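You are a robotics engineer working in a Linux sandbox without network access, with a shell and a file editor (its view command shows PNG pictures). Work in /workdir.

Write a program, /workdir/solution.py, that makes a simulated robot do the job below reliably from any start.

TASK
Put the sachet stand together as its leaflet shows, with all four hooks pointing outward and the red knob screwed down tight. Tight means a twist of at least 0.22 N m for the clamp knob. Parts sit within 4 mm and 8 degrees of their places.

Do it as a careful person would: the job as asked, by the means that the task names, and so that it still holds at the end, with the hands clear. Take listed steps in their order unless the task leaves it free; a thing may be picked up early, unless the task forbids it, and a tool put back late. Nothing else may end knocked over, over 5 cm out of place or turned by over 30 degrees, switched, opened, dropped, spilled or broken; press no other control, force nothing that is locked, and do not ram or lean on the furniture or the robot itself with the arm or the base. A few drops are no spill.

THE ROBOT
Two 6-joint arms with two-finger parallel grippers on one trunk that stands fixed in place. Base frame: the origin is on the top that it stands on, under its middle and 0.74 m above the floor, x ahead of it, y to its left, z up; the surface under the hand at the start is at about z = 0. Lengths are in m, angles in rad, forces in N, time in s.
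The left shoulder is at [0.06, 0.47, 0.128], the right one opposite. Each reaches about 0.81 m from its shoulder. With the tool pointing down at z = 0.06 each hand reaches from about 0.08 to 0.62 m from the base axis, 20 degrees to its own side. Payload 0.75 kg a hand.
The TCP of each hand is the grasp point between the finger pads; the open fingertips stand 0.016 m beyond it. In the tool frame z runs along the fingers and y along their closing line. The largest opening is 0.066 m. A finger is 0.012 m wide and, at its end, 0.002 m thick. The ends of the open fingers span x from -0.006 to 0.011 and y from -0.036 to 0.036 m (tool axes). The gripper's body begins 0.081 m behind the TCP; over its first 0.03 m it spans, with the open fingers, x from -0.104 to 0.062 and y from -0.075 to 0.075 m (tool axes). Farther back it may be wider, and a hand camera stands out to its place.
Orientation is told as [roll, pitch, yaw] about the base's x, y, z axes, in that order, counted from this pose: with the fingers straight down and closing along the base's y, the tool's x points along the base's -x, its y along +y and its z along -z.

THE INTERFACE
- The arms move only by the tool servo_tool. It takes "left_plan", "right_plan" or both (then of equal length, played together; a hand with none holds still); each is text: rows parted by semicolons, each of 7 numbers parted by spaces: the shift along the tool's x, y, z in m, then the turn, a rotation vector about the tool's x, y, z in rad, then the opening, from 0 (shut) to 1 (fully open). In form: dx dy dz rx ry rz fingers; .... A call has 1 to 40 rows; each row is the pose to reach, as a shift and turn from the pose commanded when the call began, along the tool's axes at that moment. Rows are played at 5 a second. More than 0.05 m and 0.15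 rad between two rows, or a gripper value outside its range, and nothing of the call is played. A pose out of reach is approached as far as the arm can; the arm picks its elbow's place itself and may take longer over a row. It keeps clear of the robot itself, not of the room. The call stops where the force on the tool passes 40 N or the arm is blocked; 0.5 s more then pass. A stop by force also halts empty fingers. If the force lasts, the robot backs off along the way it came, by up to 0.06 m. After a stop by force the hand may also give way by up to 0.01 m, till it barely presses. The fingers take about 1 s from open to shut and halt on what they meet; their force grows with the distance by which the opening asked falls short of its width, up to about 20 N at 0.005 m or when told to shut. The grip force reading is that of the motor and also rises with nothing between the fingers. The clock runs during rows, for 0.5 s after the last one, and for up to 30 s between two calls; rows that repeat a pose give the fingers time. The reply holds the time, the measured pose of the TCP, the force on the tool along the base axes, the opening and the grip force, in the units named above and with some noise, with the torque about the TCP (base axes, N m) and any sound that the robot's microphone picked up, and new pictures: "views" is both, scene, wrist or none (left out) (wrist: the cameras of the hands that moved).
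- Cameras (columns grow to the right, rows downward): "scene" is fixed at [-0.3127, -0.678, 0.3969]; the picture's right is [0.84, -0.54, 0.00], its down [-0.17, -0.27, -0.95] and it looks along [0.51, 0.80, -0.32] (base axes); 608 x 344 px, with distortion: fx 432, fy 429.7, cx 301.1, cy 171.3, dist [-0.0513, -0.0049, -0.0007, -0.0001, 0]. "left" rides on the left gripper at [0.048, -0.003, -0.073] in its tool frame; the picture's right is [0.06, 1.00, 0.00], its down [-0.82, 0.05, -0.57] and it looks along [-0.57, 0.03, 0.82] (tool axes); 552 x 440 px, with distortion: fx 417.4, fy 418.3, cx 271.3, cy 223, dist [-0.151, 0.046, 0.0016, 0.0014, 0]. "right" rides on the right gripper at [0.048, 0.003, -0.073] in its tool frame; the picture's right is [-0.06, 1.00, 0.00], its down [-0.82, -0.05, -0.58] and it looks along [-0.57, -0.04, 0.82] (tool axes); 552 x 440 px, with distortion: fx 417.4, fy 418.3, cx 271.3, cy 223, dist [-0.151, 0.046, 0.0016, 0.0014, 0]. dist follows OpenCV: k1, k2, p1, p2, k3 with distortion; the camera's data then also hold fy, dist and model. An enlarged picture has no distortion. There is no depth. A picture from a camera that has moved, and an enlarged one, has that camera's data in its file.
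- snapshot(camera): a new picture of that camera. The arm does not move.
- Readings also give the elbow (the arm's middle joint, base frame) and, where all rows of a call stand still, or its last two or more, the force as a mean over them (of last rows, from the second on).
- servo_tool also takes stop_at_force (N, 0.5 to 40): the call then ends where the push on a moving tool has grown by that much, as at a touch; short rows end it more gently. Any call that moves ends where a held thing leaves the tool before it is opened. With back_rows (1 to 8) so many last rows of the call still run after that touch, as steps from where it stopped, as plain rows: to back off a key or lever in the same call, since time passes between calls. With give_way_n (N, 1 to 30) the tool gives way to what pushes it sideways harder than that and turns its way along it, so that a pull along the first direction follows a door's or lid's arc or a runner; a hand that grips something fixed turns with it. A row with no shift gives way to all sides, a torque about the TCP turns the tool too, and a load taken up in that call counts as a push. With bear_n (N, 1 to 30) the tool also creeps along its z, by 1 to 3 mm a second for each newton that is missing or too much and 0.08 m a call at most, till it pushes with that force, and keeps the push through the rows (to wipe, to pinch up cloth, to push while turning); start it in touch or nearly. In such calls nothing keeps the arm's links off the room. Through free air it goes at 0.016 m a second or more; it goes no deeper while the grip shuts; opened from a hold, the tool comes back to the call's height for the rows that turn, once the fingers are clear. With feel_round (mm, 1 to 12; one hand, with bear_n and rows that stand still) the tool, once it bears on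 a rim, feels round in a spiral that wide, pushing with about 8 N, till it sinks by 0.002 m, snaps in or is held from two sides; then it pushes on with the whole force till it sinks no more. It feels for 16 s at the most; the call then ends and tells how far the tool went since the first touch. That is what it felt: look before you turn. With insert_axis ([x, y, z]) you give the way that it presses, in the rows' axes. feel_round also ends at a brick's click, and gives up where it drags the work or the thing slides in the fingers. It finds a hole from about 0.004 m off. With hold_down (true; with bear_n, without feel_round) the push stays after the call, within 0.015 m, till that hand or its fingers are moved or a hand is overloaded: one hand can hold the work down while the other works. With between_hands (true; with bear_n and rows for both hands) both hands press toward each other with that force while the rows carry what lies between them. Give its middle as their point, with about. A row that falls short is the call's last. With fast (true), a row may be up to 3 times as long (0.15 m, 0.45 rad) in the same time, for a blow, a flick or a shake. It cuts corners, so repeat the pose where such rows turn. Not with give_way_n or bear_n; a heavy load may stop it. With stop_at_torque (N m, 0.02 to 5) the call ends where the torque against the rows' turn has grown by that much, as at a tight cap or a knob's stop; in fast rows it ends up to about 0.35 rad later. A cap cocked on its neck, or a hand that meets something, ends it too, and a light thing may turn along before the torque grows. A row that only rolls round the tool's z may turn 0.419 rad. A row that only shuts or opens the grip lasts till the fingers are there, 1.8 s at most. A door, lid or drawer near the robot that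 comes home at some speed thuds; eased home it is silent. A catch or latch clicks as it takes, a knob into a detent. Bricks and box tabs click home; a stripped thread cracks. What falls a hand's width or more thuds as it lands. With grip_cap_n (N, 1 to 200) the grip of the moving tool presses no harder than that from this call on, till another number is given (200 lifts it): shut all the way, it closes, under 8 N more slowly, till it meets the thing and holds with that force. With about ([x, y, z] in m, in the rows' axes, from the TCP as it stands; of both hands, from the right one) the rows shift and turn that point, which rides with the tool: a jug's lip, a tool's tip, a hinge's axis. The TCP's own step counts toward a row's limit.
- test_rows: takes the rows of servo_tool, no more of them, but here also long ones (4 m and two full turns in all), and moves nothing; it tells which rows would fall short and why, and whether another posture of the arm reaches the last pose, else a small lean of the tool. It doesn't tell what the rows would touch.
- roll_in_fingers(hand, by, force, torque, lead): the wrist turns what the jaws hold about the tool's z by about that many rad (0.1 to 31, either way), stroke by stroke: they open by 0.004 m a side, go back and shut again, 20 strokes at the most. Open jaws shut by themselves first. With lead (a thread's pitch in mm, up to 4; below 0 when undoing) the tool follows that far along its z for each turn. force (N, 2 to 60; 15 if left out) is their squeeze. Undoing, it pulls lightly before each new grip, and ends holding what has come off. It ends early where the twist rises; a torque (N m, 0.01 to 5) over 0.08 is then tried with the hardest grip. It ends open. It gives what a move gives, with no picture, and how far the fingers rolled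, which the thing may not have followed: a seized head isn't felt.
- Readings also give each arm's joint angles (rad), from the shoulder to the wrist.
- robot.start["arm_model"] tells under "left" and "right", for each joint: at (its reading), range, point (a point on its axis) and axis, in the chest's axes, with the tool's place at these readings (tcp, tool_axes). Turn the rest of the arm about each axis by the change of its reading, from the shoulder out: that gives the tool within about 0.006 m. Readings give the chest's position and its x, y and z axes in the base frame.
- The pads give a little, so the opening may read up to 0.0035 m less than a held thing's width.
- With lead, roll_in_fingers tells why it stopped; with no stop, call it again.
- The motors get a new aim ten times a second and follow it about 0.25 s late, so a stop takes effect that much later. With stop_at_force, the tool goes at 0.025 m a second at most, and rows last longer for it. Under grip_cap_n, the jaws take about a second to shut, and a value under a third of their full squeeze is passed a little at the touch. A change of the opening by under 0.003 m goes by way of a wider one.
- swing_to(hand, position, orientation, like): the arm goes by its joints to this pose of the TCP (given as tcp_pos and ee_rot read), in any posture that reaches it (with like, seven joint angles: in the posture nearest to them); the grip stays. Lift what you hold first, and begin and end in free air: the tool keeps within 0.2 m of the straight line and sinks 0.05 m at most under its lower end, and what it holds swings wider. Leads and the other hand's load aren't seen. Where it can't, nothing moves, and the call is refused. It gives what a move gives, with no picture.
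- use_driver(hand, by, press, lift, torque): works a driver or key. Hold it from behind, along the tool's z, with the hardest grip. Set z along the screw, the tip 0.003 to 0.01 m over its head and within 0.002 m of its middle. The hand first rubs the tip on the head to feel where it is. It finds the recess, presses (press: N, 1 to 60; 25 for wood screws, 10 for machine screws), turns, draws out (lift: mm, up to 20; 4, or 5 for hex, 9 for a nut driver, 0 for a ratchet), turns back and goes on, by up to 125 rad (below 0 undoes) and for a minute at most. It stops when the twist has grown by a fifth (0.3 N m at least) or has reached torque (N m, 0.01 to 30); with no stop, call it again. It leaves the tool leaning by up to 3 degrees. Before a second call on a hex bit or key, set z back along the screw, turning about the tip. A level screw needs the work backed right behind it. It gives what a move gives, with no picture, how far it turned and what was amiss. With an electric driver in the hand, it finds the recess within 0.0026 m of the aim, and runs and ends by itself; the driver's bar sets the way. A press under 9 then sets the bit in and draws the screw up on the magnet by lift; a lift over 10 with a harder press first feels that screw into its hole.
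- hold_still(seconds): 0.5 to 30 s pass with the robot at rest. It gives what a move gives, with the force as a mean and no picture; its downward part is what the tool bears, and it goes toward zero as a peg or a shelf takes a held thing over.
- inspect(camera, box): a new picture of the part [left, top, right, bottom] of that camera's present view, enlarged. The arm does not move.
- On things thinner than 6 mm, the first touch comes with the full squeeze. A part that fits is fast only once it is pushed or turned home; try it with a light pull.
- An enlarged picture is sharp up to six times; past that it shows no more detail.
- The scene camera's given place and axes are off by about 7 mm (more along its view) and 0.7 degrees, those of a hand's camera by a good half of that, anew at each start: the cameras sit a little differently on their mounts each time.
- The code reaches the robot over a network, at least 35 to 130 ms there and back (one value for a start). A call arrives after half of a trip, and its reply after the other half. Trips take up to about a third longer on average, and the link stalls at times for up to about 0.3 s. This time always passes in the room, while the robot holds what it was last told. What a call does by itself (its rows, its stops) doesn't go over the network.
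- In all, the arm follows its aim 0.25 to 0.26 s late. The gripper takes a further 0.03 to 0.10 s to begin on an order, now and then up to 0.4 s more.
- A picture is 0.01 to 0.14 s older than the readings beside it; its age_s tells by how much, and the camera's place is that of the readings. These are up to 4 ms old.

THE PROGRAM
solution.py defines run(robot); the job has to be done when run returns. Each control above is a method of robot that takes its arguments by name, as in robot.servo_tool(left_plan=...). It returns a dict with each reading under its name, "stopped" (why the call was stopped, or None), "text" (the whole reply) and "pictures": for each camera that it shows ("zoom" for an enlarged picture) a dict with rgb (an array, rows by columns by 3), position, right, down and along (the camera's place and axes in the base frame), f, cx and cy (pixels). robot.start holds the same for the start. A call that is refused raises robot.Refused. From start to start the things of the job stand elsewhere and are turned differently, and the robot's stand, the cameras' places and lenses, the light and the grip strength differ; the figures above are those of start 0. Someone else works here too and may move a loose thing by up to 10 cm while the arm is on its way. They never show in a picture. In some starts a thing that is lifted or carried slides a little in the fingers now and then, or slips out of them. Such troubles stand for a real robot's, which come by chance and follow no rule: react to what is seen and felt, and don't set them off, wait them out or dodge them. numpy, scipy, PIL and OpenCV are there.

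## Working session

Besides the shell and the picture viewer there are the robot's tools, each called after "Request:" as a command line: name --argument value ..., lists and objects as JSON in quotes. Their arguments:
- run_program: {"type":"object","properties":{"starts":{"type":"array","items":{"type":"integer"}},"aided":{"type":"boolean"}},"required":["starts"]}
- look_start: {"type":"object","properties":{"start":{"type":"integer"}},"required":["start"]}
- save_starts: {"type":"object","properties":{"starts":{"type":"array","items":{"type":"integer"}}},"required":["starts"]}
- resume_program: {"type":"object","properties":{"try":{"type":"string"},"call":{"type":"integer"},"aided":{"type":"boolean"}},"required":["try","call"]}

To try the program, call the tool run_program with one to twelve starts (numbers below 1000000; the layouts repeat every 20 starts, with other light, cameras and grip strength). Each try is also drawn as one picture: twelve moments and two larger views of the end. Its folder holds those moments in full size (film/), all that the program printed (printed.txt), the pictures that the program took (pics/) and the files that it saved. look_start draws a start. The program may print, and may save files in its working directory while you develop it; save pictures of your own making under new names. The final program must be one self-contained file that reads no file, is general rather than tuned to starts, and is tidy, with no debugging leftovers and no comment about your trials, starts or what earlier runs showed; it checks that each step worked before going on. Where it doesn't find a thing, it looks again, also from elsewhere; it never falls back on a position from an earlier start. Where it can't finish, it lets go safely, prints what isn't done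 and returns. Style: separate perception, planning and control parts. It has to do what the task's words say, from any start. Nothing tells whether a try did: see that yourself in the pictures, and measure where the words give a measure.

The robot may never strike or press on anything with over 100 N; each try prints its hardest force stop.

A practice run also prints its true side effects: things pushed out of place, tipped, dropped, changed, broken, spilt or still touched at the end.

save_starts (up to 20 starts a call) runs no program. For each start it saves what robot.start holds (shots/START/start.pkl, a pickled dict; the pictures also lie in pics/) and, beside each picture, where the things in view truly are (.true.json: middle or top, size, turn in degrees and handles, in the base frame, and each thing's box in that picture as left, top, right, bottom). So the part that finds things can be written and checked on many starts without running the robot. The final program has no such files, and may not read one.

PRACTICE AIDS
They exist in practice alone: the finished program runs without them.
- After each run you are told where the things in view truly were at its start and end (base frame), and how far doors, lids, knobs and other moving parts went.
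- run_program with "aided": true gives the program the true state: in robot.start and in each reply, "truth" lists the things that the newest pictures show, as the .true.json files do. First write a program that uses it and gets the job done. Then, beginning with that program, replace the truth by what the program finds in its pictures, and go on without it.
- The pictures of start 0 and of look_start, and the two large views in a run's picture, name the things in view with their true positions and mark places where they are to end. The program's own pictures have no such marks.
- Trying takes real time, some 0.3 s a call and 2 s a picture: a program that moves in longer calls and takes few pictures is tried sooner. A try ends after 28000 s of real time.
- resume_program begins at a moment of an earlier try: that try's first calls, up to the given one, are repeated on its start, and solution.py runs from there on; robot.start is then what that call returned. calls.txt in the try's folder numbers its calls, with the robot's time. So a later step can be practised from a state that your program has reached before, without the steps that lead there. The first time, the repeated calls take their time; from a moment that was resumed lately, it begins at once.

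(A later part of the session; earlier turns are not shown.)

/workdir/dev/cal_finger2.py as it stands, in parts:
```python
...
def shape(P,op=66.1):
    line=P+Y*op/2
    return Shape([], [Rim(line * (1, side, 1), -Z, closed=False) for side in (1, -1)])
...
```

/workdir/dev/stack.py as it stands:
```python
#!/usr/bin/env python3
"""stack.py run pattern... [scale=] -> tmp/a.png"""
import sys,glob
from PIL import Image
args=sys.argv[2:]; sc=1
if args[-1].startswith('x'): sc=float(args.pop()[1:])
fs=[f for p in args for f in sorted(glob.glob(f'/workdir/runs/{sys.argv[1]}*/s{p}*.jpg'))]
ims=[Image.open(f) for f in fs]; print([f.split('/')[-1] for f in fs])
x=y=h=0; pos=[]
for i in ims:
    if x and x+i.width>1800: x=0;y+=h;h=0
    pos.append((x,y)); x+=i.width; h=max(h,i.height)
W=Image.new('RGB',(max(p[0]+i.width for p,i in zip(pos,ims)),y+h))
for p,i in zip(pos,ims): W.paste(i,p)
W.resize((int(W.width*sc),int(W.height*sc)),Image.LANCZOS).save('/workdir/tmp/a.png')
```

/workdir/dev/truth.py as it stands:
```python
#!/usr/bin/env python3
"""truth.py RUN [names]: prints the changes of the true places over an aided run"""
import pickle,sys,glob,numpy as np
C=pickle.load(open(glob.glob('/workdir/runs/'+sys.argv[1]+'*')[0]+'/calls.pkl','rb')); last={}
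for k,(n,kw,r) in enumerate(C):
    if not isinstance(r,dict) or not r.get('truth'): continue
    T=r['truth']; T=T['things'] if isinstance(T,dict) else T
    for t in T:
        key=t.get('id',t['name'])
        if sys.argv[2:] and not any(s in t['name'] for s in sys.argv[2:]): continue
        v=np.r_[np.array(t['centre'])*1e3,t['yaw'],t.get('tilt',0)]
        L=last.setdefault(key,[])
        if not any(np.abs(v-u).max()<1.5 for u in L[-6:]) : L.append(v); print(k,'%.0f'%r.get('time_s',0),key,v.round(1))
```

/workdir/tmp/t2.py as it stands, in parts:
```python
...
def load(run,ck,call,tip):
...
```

View /workdir/runs/019_start3/film.png

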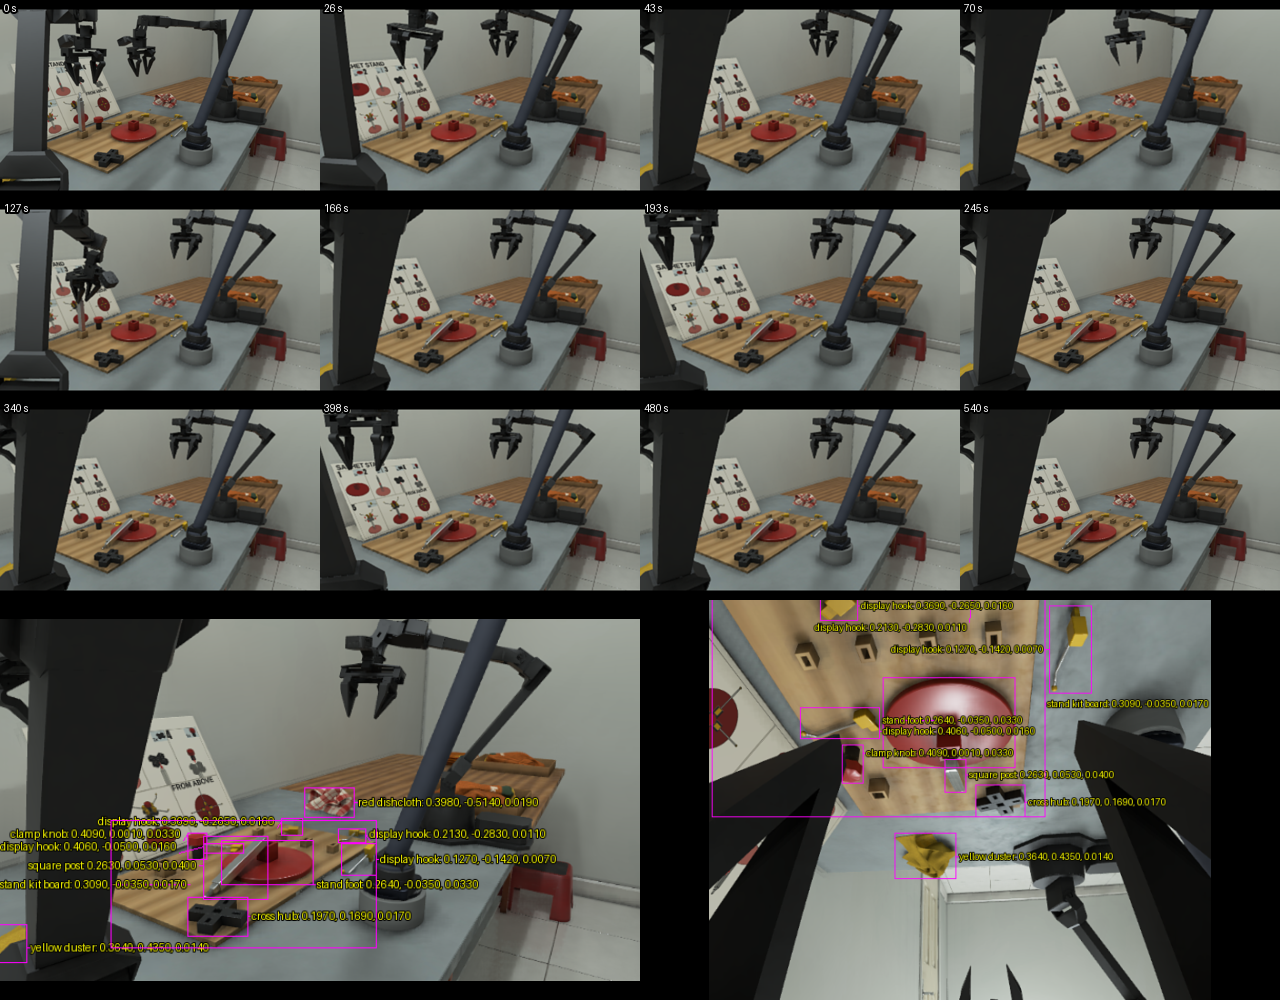

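```bash
cd /workdir && for s in 4 10; do echo == $s; grep -v "study\|fix" runs/019_start$s/log.txt | awk -F'[][]' '{split($2,a," "); if (a[1]>=59 && a[1]<=322) print}' | cut -c1-150 | grep -v "settled\|CHECKP\|load post"; done | head -150
```

```text
== 4
[ 61 147.2] DROP post [376.9 -20.6 121.9 -45.8  23.5 145.1]
[ 63 150.2] SETBACK dropped on purpose
[ 81 173.8] search post 54 0.75 [ 361.4   34.    17.1 -108.3   29.9  107.6]
[ 81 173.8] plan 1.7 post left [5,0,114|0.9,-0.0,-0.4|x+0.4] goal 3
[ 85 185.5] follow post [ 0.3 -1.4  0.4  0.   0.1  3.4]
[ 92 194.2] follow post [-1.  -0.2  1.2  0.   0.1 -1. ]
[ 96 200.0] closed left 15.4 16.0
[102 206.6] time_s: 206.6
[102 206.6] SETBACK the left arm stopped: stopped in row 8 (left hand): the held thing left the tool; the commanded pose is now the measured one
[121 227.9] search post 54 0.63 [ 469.6 -254.3   13.8  -45.4   99.9   94.3]
[121 227.9] search post 62 0.78 [ 354.5   38.4   16.7 -108.7   29.8  107.8]
[121 227.9] plan 1.7 post left [5,0,114|0.9,-0.0,-0.4|x+0.4] goal 3
[125 241.1] follow post [0. 0. 0. 0. 0. 0.]
[125 241.1] search post 30 0.71 [ 313.   122.2   20.7 -110.7   29.3  109.3]
[125 241.1] SETBACK the post is not where it was
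[131 249.3] search post 56 0.8 [ 378.    84.5   16.7 -110.1   28.1  109.8]
[131 249.3] plan 2.3 post left [5,0,114|0.9,0.0,-0.4|x-0.4] goal 3
[135 261.2] follow post [-0.3 -1.8  0.5  0.1  0.2 -0.2]
[139 265.5] follow post [-1.3  0.  -0.2 -0.1  1.2  0.9]
[144 272.1] closed left 15.2 16.0
[154 286.5] miss [-0.2  3.9 44.7] [0.2 0.6 2.5]
[163 299.0] miss [-1.7  0.  34.3] [ 0.1  0.3 -1.1]
[172 312.6] miss [ 1.4  0.9 37.1] [ 0.4 -0.1 -0.2]
[181 326.0] miss [-0.4 -0.9 33.8] [-0.1  0.1 -0.3]
[190 339.4] miss [-0.2  0.8 33.7] [ 0.5  0.3 -0.3]
[195 346.9] miss [-1.2 -0.1 27.3] [ 0.4 -0.  -0.1]
[200 354.8] miss [-1.3  0.1  1.9] [0.3 0.4 0.1]
[206 364.5] seat post [-0.3 -0.   0.6 -0.1  0.2 -0.1]
[206 364.5] plan 0.6 hub left [0,30,-4|0.0,0.0,-1.0|x+0.0] goal 1
[210 378.2] follow hub [ 0.8  0.8 -0.9 -0.   0.2 -0.3]
[214 382.5] follow hub [ 0.2 -0.1 -0.2 -0.1 -0.3  0. ]
[216 385.8] closed left 22.9 24.0
[223 392.8] SETBACK the hub has left the hand
[223 392.8] plan 0.6 hub left [0,-29,-3|0.0,0.3,-1.0|x+0.0] goal 3
[227 400.4] follow hub [-1.1  4.9 -0.1 -0.5 -0.5 -0.1]
[231 404.7] follow hub [-0.3 -0.2  0.4  0.8 -0.2  0.2]
[233 407.9] closed left 23.0 24.0
[238 410.8] load hub [0.2 0.3 0.5 0.2 0.3 0.1]
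[239 414.5] DROP hub [186.1 171.6  98.9  -7.4  -2.2  14.5]
[241 417.6] SETBACK dropped on purpose
[259 441.1] search hub 825 0.92 [186.3 168.4  17.6  -0.6   0.2  14.2]
[259 441.1] plan 0.6 hub left [0,-29,-3|0.0,0.3,-1.0|x+0.0] goal 3
[263 458.0] follow hub [ 1.2  2.4 -0.3 -0.2 -1.   0.1]
[267 462.2] follow hub [ 0.2 -0.3 -0.3  0.9  0.3  0. ]
[270 467.1] closed left 23.2 24.0
[277 474.0] SETBACK the hub has left the hand
[277 474.0] plan 0.7 hub left [-29,0,-3|0.3,-0.0,-1.0|x-1.0] goal 0
[281 484.2] follow hub [ 2.9 -0.3 -0.1 -0.4 -0.3  0.7]
[285 488.8] follow hub [-0.  -0.1 -0.2  0.2 -0.   0.2]
[287 492.0] closed left 22.9 24.0
[292 494.9] load hub [-0.3  0.3 -0.3  0.2  0.1  0.4]
[297 504.9] load hub [ 0.2  0.  -0.1 -0.   0.  -0.1]
[297 504.9] miss [ 0.2  2.5 45. ] [-0.4 -0.1  0.1]
[305 514.1] load hub [-0. -0. -0.  0.  0. -0.]
[305 514.1] miss [ 0.  -0.1 34.1] [-0.1  0.4 -0.1]
[310 519.2] load hub [-0. -0. -0. -0.  0. -0.]
[310 519.2] miss [-1.1  0.7 26.4] [-0.1  0.5 -0.4]
[315 525.9] load hub [ 0.1 -0.  -0.2  0.   0.1 -0. ]
[315 525.9] miss [-0.5  0.4  0.5] [0.4 0.  0.2]
[321 533.5] seat hub [-0.4  0.4  0.5 -0.  -0.2  0.1]
[321 533.5] plan 0.4 knob right [-3,1,30|0.0,0.0,-1.0|x-0.9] goal 1
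== 10
[ 59 140.3] SETBACK dropped on purpose
[ 94 181.5] search post 38 0.53 [ 468.4 -257.1   16.1  -63.1   79.4   76.5]
[ 94 181.5] search post 48 0.71 [132.8 153.2   8.6  64.1  73.3 -62.8]
[ 94 181.5] search post 68 0.48 [ 151.2 -127.3   20.9   79.7   53.7  -53.2]
[ 97 181.5] search post 22 0.72 [151.2  18.5   7.2 -74.6  65.   75.3]
[ 97 181.5] search post 50 0.72 [151.2  18.5   7.2 -74.6  65.   75.3]
[ 97 181.5] search post 16 0.72 [151.2  18.5   7.2 -74.6  65.   75.2]
[ 97 181.5] plan 2.1 post left [5,0,114|0.9,-0.0,-0.4|x+0.4] goal 3
[101 200.7] follow post [-0.2 -0.6  1.2  0.   0.2 -0.1]
[106 206.0] follow post [-1.7 -0.1  0.3 -0.   0.7 -0.2]
[108 209.1] closed left 15.3 16.0
[118 222.5] miss [ 7.4  0.5 43.2] [ 1.  -3.6 -0.3]
[127 234.7] miss [-0.1  1.7 32. ] [ 0.6 -0.1  0.3]
[136 246.8] miss [-0.2 -0.8 36.3] [-0.2  0.1 -0.1]
[141 255.1] miss [-0.2 -0.4 28.6] [-0.3  0.1  0.3]
[146 262.8] miss [-0.  -0.3  4. ] [ 0.2 -0.2 -0.3]
[151 269.4] miss [0.3 0.2 4.8] [ 0.3 -0.2 -0.3]
[156 275.5] miss [ 0.4 -0.   6.4] [ 0.1 -0.  -0.1]
[161 283.8] miss [ 0.5 -1.2 32.8] [ 0.1  0.2 -0.5]
[169 295.3] miss [-0.6 -0.6 34.7] [-0.2  0.   0.2]
[174 303.7] miss [-0.3 -0.3 28. ] [-0.3 -0.1 -0. ]
[179 311.6] miss [0.3 0.1 4.9] [-0.3 -0.3  0.1]
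[184 317.6] miss [0.4 0.  6.2] [-0.1 -0.3 -0.2]
[189 323.5] miss [0.3 0.  6.5] [ 0.4  0.3 -0.7]
[194 332.3] miss [ 0.5 -1.  34.8] [-0.2  0.5  0.1]
[203 343.8] miss [ 0.3 -1.1 35.5] [-0.3 -0.1  0. ]
[212 355.0] miss [-0.2 -0.  33.1] [-0.1  0.1  0.2]
[217 363.3] miss [ 0.1 -0.4 24.4] [-0.1  0.2  0.2]
[222 370.3] miss [ 0.1 -0.5  4.8] [-0.2 -0.1 -0.1]
[227 376.8] miss [0.4 0.1 6.1] [ 0.2 -0.1 -0.2]
[232 382.2] miss [0.2 0.1 7.2] [ 0.3  0.2 -0.5]
[233 389.4] SETBACK the post does not go home
[244 412.1] miss [ 1.9 -1.5 47.4] [-1.  -1.6  0.6]
[253 424.5] miss [ 0.9  0.7 38.1] [ 0.6 -0.5 -0.1]
[262 435.9] miss [ 0.6 -1.3 35.9] [-0.5  0.1  0.1]
[269 445.2] miss [ 0.5  0.4 35.8] [ 0.3 -0.1 -0.2]
[274 452.1] miss [ 0.6  0.  26.4] [ 0.1 -0.   0. ]
[279 458.7] miss [ 0.1 -0.1 -0.9] [ 0.1 -0.3 -0.2]
[285 466.7] seat post [ 0.2  0.   0.5  0.2  0.1 -0.4]
[285 466.7] plan 0.7 hub left [0,-29,-3|0.0,0.3,-1.0|x-0.0] goal 3
[289 481.9] follow hub [-0.3 -0.2 -0.7 -0.  -0.3 -0. ]
[293 486.0] follow hub [-0.1  0.1  0.1 -0.1  0.  -0.1]
[295 489.1] closed left 22.9 24.0
[302 496.3] SETBACK the hub has left the hand
[302 496.3] plan 0.8 hub left [29,0,-3|-0.3,0.0,-1.0|x+1.0] goal 2
[306 505.4] follow hub [ 1.5  2.1 -0.5 -0.1  0.8 -0.3]
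[310 509.5] follow hub [ 0.1 -0.3  0.   0.1 -0.1 -0.1]
[312 512.4] closed left 23.4 24.0
[317 515.2] load hub [-0.4  0.1 -0.1 -0.3 -0.1 -0.3]
[318 521.1] DROP hub [261.2 -58.5 288.   -7.9   2.8  89.1]
[320 524.0] SETBACK dropped on purpose
```

```bash
cd /workdir && python3 dev/truth.py 019_start4 post hub | sed -n '1,40p'; python3 - <<'EOF'
import pickle
for run,a,b in (('019_start4',215,224),('019_start4',269,277),('019_start4',95,103),('019_start10',294,302)):
    C=pickle.load(open(f'/workdir/runs/{run}/calls.pkl','rb'))
    for k in range(a,b):
        n,kw,r=C[k]
        print(run,k,n,r.get('time_s'),r.get('left_opening'),r.get('left_finger_force'),r.get('left_tcp_pos'),r.get('stopped'),[l for l in r['text'].split('\n') if 'sound' in l or 'hear' in l][:1])
EOF
```

```text
0 0 square post [394.  95.  92. -90.   0.]
0 0 cross hub [182. 174.  17. -75.   0.]
56 137 square post [394.  96. 125. -90.   0.]
61 147 square post [336.  12. 187.  59.  38.]
62 149 square post [290.  78.  17. -38.  90.]
95 199 square post [290.  78.  17. -12.  90.]
96 200 square post [ 290.   79.   17. -126.   90.]
97 202 square post [291.  81.  50.  53.  90.]
98 203 square post [291.  81.  51.  41.  90.]
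99 0 square post [291.  81.  51.  39.  90.]
100 0 square post [291.  80.  51.  36.  90.]
101 0 square post [291.  80.  51.  34.  90.]
102 207 square post [283.  82.  17. -19.  90.]
122 239 square post [294. 103.  17. -78.  90.]
123 240 square post [304. 126.  17. -36.  90.]
140 267 square post [304. 126.  17. -20.  90.]
142 270 square post [304. 126.  17. -27.  90.]
143 271 square post [304. 126.  17. -30.  90.]
144 272 square post [ 302.  122.   17. -111.   90.]
145 274 square post [303. 124.  49.  -7.  90.]
146 275 square post [303. 124.  51. -18.  90.]
149 0 square post [304. 123.  51. -20.  90.]
150 285 square post [267. -34. 151. -88.   0.]
155 292 square post [263. -35. 141. -90.   0.]
156 293 square post [263. -33. 140. -90.   0.]
164 306 square post [266. -35. 142. -89.   1.]
165 307 square post [264. -36. 143. -89.   1.]
167 310 square post [263. -35. 139. -89.   0.]
191 346 square post [263. -34. 133. -89.   0.]
196 354 square post [264. -35. 108. -89.   0.]
217 388 cross hub [180. 178.  17. -76.   0.]
234 410 cross hub [180. 179.  52. -75.   1.]
239 414 cross hub [183. 170.  99. -76.   8.]
240 416 cross hub [184. 169.  17. -76.   0.]
271 469 cross hub [186. 169.  17. -75.   0.]
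288 494 cross hub [187. 169.  51. -75.   0.]
293 504 cross hub [ 266.  -35.  212. -179.    1.]
298 509 cross hub [ 265.  -36.  201. -179.    1.]
299 511 cross hub [ 263.  -35.  200. -179.    1.]
300 512 cross hub [ 263.  -36.  202. -179.    1.]
019_start4 215 servo_tool 384.4 0.038 0.0 [0.1752, 0.2043, 0.0275] None []
019_start4 216 servo_tool 385.8 0.0229 33.0 [0.1749, 0.2046, 0.0266] None []
019_start4 217 servo_tool 387.6 0.0 1.4 [0.1749, 0.2032, 0.0614] None []
019_start4 218 hold_still 388.7 0.0 25.9 [0.1748, 0.2031, 0.0625] None []
019_start4 219 inspect None None None None None []
019_start4 220 inspect None None None None None []
019_start4 221 snapshot None None None None None []
019_start4 222 servo_tool 390.8 0.0379 0.1 [0.1752, 0.2027, 0.0637] None []
019_start4 223 servo_tool 392.8 0.0379 0.1 [0.1742, 0.2025, 0.1228] None []
019_start4 269 servo_tool 465.7 0.0377 0.1 [0.1931, 0.1382, 0.0282] None []
019_start4 270 servo_tool 467.1 0.0232 32.6 [0.1933, 0.1379, 0.0286] None []
019_start4 271 servo_tool 468.8 0.0 26.2 [0.1932, 0.1385, 0.0611] None []
019_start4 272 hold_still 469.8 0.0 25.7 [0.1932, 0.1382, 0.0615] None []
019_start4 273 inspect None None None None None []
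019_start4 274 inspect None None None None None []
019_start4 275 snapshot None None None None None []
019_start4 276 servo_tool 471.9 0.038 0.1 [0.1922, 0.1375, 0.0626] None []
019_start4 95 servo_tool 198.6 0.0341 0.0 [0.2628, 0.1079, 0.0255] None []
019_start4 96 servo_tool 200.0 0.0154 33.5 [0.2636, 0.1083, 0.0259] None []
019_start4 97 servo_tool 201.7 0.0154 33.1 [0.263, 0.109, 0.0588] None []
019_start4 98 hold_still 202.8 0.0154 33.0 [0.263, 0.109, 0.0595] None []
019_start4 99 inspect None None None None None []
019_start4 100 inspect None None None None None []
019_start4 101 snapshot None None None None None []
019_start4 102 servo_tool 206.6 0.0 25.7 [0.2547, 0.0951, 0.126] stopped in row 8 (left hand): the held thing left the tool; the commanded pose is now the measured one []
019_start10 294 servo_tool 487.7 0.0381 0.0 [0.2528, 0.1949, 0.0295] None []
019_start10 295 servo_tool 489.1 0.0229 29.6 [0.2521, 0.1945, 0.0288] None []
019_start10 296 servo_tool 490.9 0.0 22.7 [0.2532, 0.1951, 0.0621] None []
019_start10 297 hold_still 491.9 0.0 22.9 [0.2535, 0.1949, 0.0626] None []
019_start10 298 inspect None None None None None []
019_start10 299 inspect None None None None None []
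019_start10 300 snapshot None None None None None []
019_start10 301 servo_tool 494.3 0.038 0.1 [0.2531, 0.1944, 0.063] None []
```

```bash
cd /workdir && grep -v "study\|fix" runs/019_start10/log.txt | awk -F'[][]' '{split($2,a," "); if (a[1]>=400) print}' | cut -c1-150 | grep -v "settled\|CHECKP" | head -30; python3 dev/truth.py 019_start10 knob | tail -3;  python3 dev/truth.py 019_start11 post | tail -2; grep search runs/019_start11/log.txt | tail -3; ls runs/019_start10/*find* runs/019_start11/*find*; python3 - <<'EOF'
import cv2,glob,numpy as np
a=cv2.imread(sorted(glob.glob('/workdir/runs/019_start10/*find*'))[-1]); b=cv2.imread(sorted(glob.glob('/workdir/runs/019_start11/*find*'))[0])
a=cv2.resize(a,None,fx=.72,fy=.72,interpolation=3); b=np.pad(b,((0,0),(0,max(0,a.shape[1]-b.shape[1])),(0,0)))[:,:a.shape[1]]
cv2.imwrite('/workdir/tmp/a.png',np.vstack([a[:950],b]))
EOF
```

```text
[400 644.7] load knob [ 0.2  0.  -0.2 -0.2 -0.3 -0.3]
[400 644.7] pass on 8 None
[401 651.4] DROP knob [ 435.5  191.9  113.     4.7   -8.9 -125.3]
[403 654.5] SETBACK dropped on purpose
[430 690.1] search knob 27 0.56 [ 332.8 -455.9    1.8    1.5    4.4  -62.3]
[430 690.1] search knob 27 0.37 [ 423.7 -471.8   47.   161.2  -79.7   -3.9]
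[457 733.5] search knob 27 0.49 [ 370.7 -457.7    9.   102.7  -14.8 -119.3]
[457 733.5] search knob 27 0.39 [ 424.  -472.1   46.5 -159.9   81.5    0.7]
[478 767.9] search knob 27 0.55 [ 369.3 -458.3    9.9 -106.    -3.9  127.5]
[478 767.9] search knob 27 0.41 [ 424.1 -474.6   46.4 -160.6   79.2    1.4]
[505 812.4] search knob 27 0.53 [ 371.6 -457.4    9.2 -113.1  -13.   132. ]
[505 812.4] search knob 27 0.37 [ 424.  -472.5   46.9 -158.5   83.9    0.5]
[505 812.4] cpu 327 s, pictures 223
396 644 clamp knob [428. 201.  65. 100.   0.]
401 651 clamp knob [431. 198. 136. 100.   8.]
402 653 clamp knob [463. 157.  26.  29. 106.]
61 153 square post [ 261.  -31.  198. -179.    5.]
62 154 square post [267.  65.  27. 176.  98.]
[ 41  85.7] search hub 550 0.88 [232.5 235.4  15.3  -7.7   5.1  62.4]
[ 81 179.7] search post 54 0.77 [ 469.3 -243.3   11.   -41.4   98.2  108.5]
[ 85 198.2] search post 14 0.86 [468.4 -32.2  12.5  66.   75.3 -72.3]
runs/019_start10/s097_07_find.jpg
runs/019_start10/s338_46_find.jpg
runs/019_start10/s457_60_find.jpg
runs/019_start10/s505_63_find.jpg
runs/019_start11/s081_07_find.jpg
```

View /workdir/tmp/a.png

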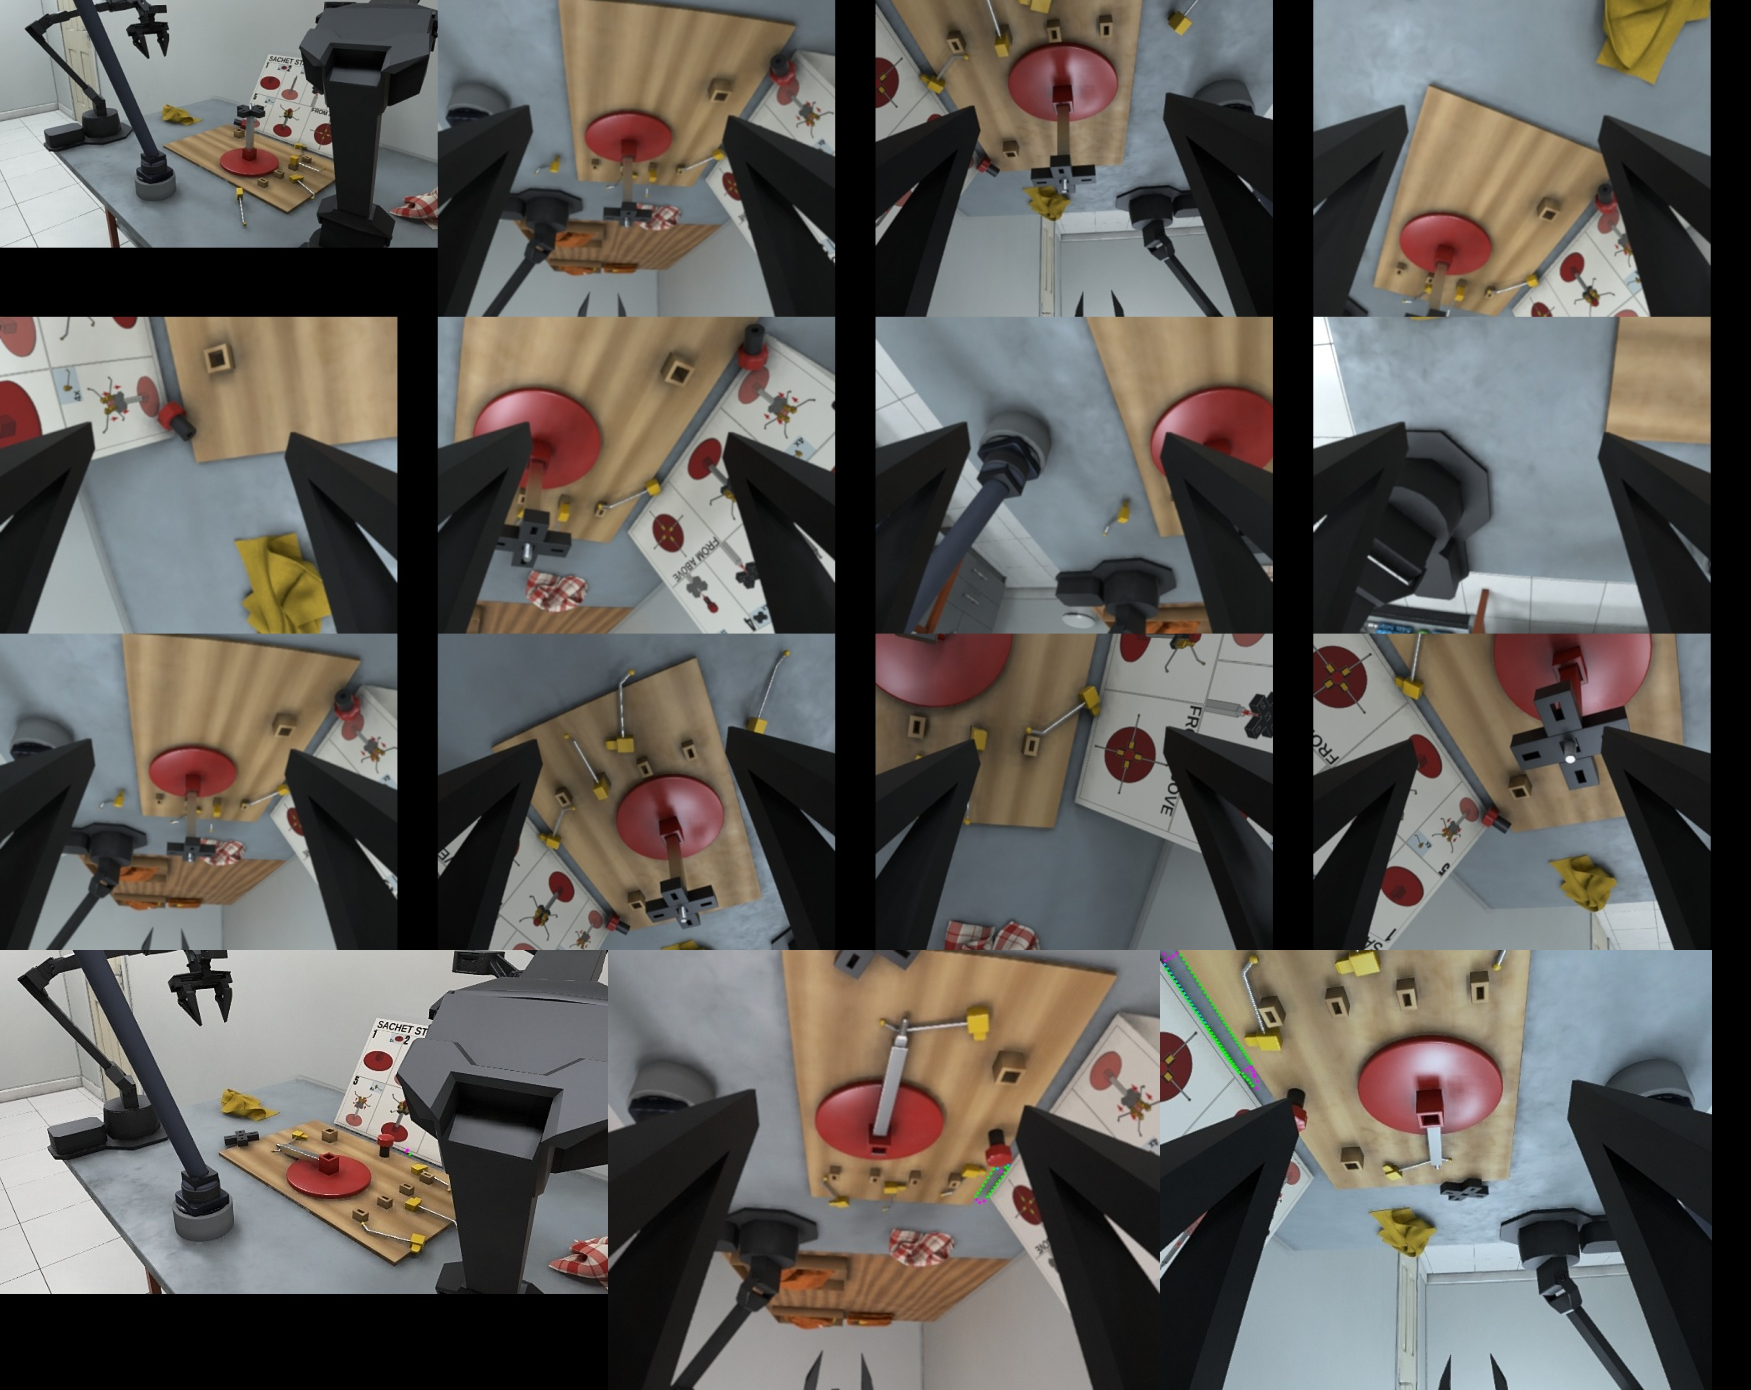

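```bash
cd /workdir && python3 dev/truth.py 019_start10 post | sed -n '4,24p' | cut -c1-70; grep "load post\|fix" runs/019_start10/log.txt | sed -n '3,20p' | cut -c1-90; python3 dev/stack.py 019_start10 "113*" "136*" "156*" x0.75
```

```text
58 139 square post [362.  37.  92. -90.   0.]
64 143 square post [363.  36. 127. -91.   0.]
69 154 square post [161. 117.  88. 130.  23.]
70 155 square post [144. 110.  86. 127.  26.]
71 156 square post [140. 110.  86. 126.  26.]
75 158 square post [137.  94.  68. 117.  40.]
76 159 square post [138.  93.  66. 116.  42.]
78 162 square post [139.  88.  62. 110.  46.]
79 163 square post [139. 101.   8. -82.  90.]
108 209 square post [138. 101.   8. -16.  90.]
109 211 square post [138. 102.  43. -60.  90.]
114 222 square post [272. -68. 150.   1.   3.]
119 228 square post [269. -68. 139.   1.   1.]
121 230 square post [269. -68. 143.   1.   1.]
123 234 square post [269. -66. 138.   1.   0.]
131 244 square post [269. -66. 140.   1.   0.]
137 254 square post [269. -67. 134.   1.   1.]
142 262 square post [269. -68. 108.   1.   0.]
157 283 square post [270. -69. 135.   0.   0.]
163 292 square post [269. -68. 138.   1.   1.]
171 304 square post [269. -67. 132.   1.   1.]
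[113 212.0] load post [-0.5  0.2  1.  -1.  -0.2 -0.3]
[113 212.0]    fix left [-0.6 -1.  -0.1 -0.5  0.1  0.4] [array([ 0.1, -0.1,  0.7, -0. , -0
[118 222.5] load post [-0.9  0.2  2.3  0.6  3.   0.2]
[118 222.5]    fix left [ 2.4 -0.4 -1.7  0.3  0.5 -0. ] [array([ 0. , -0.1, -0.4,  0.1,  0
[127 234.7] load post [-0.4  0.   0.8 -0.  -0.1  0. ]
[127 234.7]    fix left [ 2.6 -0.6 -2.8  0.4  0.8 -0.1] [array([ 0. , -0.8, -0.1,  0.1, -0
[136 246.8] load post [-0.  -0.   0.   0.1 -0.   0.1]
[136 246.8]    fix left [ 2.6 -0.8 -3.   0.4  0.7 -0.1] [array([-0. , -0.8,  0.1,  0.1, -0
[141 255.1] load post [-0.   0.   0.   0.   0.  -0.1]
[141 255.1]    fix left [ 2.8 -1.  -3.1  0.4  0.8 -0.1] [array([-0. , -0.7, -0. ,  0.1, -0
[146 262.8] load post [ 0.1  0.  -0.1  0.1 -0.2  0.3]
[146 262.8]    fix left [ 4.4 -0.4 -4.3  0.4  0.7 -0. ] [array([-0. , -1.6,  0.5,  0. , -0
[151 269.4] load post [ 0.1  0.  -0.1  0.1 -0.4  0.3]
[151 269.4]    fix left [ 5.   0.1 -4.8  0.5  0.6  0.1] [array([ 0. , -1.4,  0.5,  0. , -0
[156 275.5] load post [ 0.   0.   0.1  0.1 -0.6  0.4]
[156 275.5]    fix left [ 6.3  0.4 -5.7  0.4  0.5 -0. ] [array([ 0. , -1.4,  0.2,  0. ,  0
[161 283.8] load post [-1.1 -0.3  0.3 -0.   0.  -0. ]
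[161 283.8]    fix left [ 5.7  0.7 -4.9  0.2  0.5 -0.3] [array([-0. , -0.9, -0.2,  0.1,  0
['s113_10_load.jpg', 's136_13_load.jpg', 's156_17_load.jpg']
```

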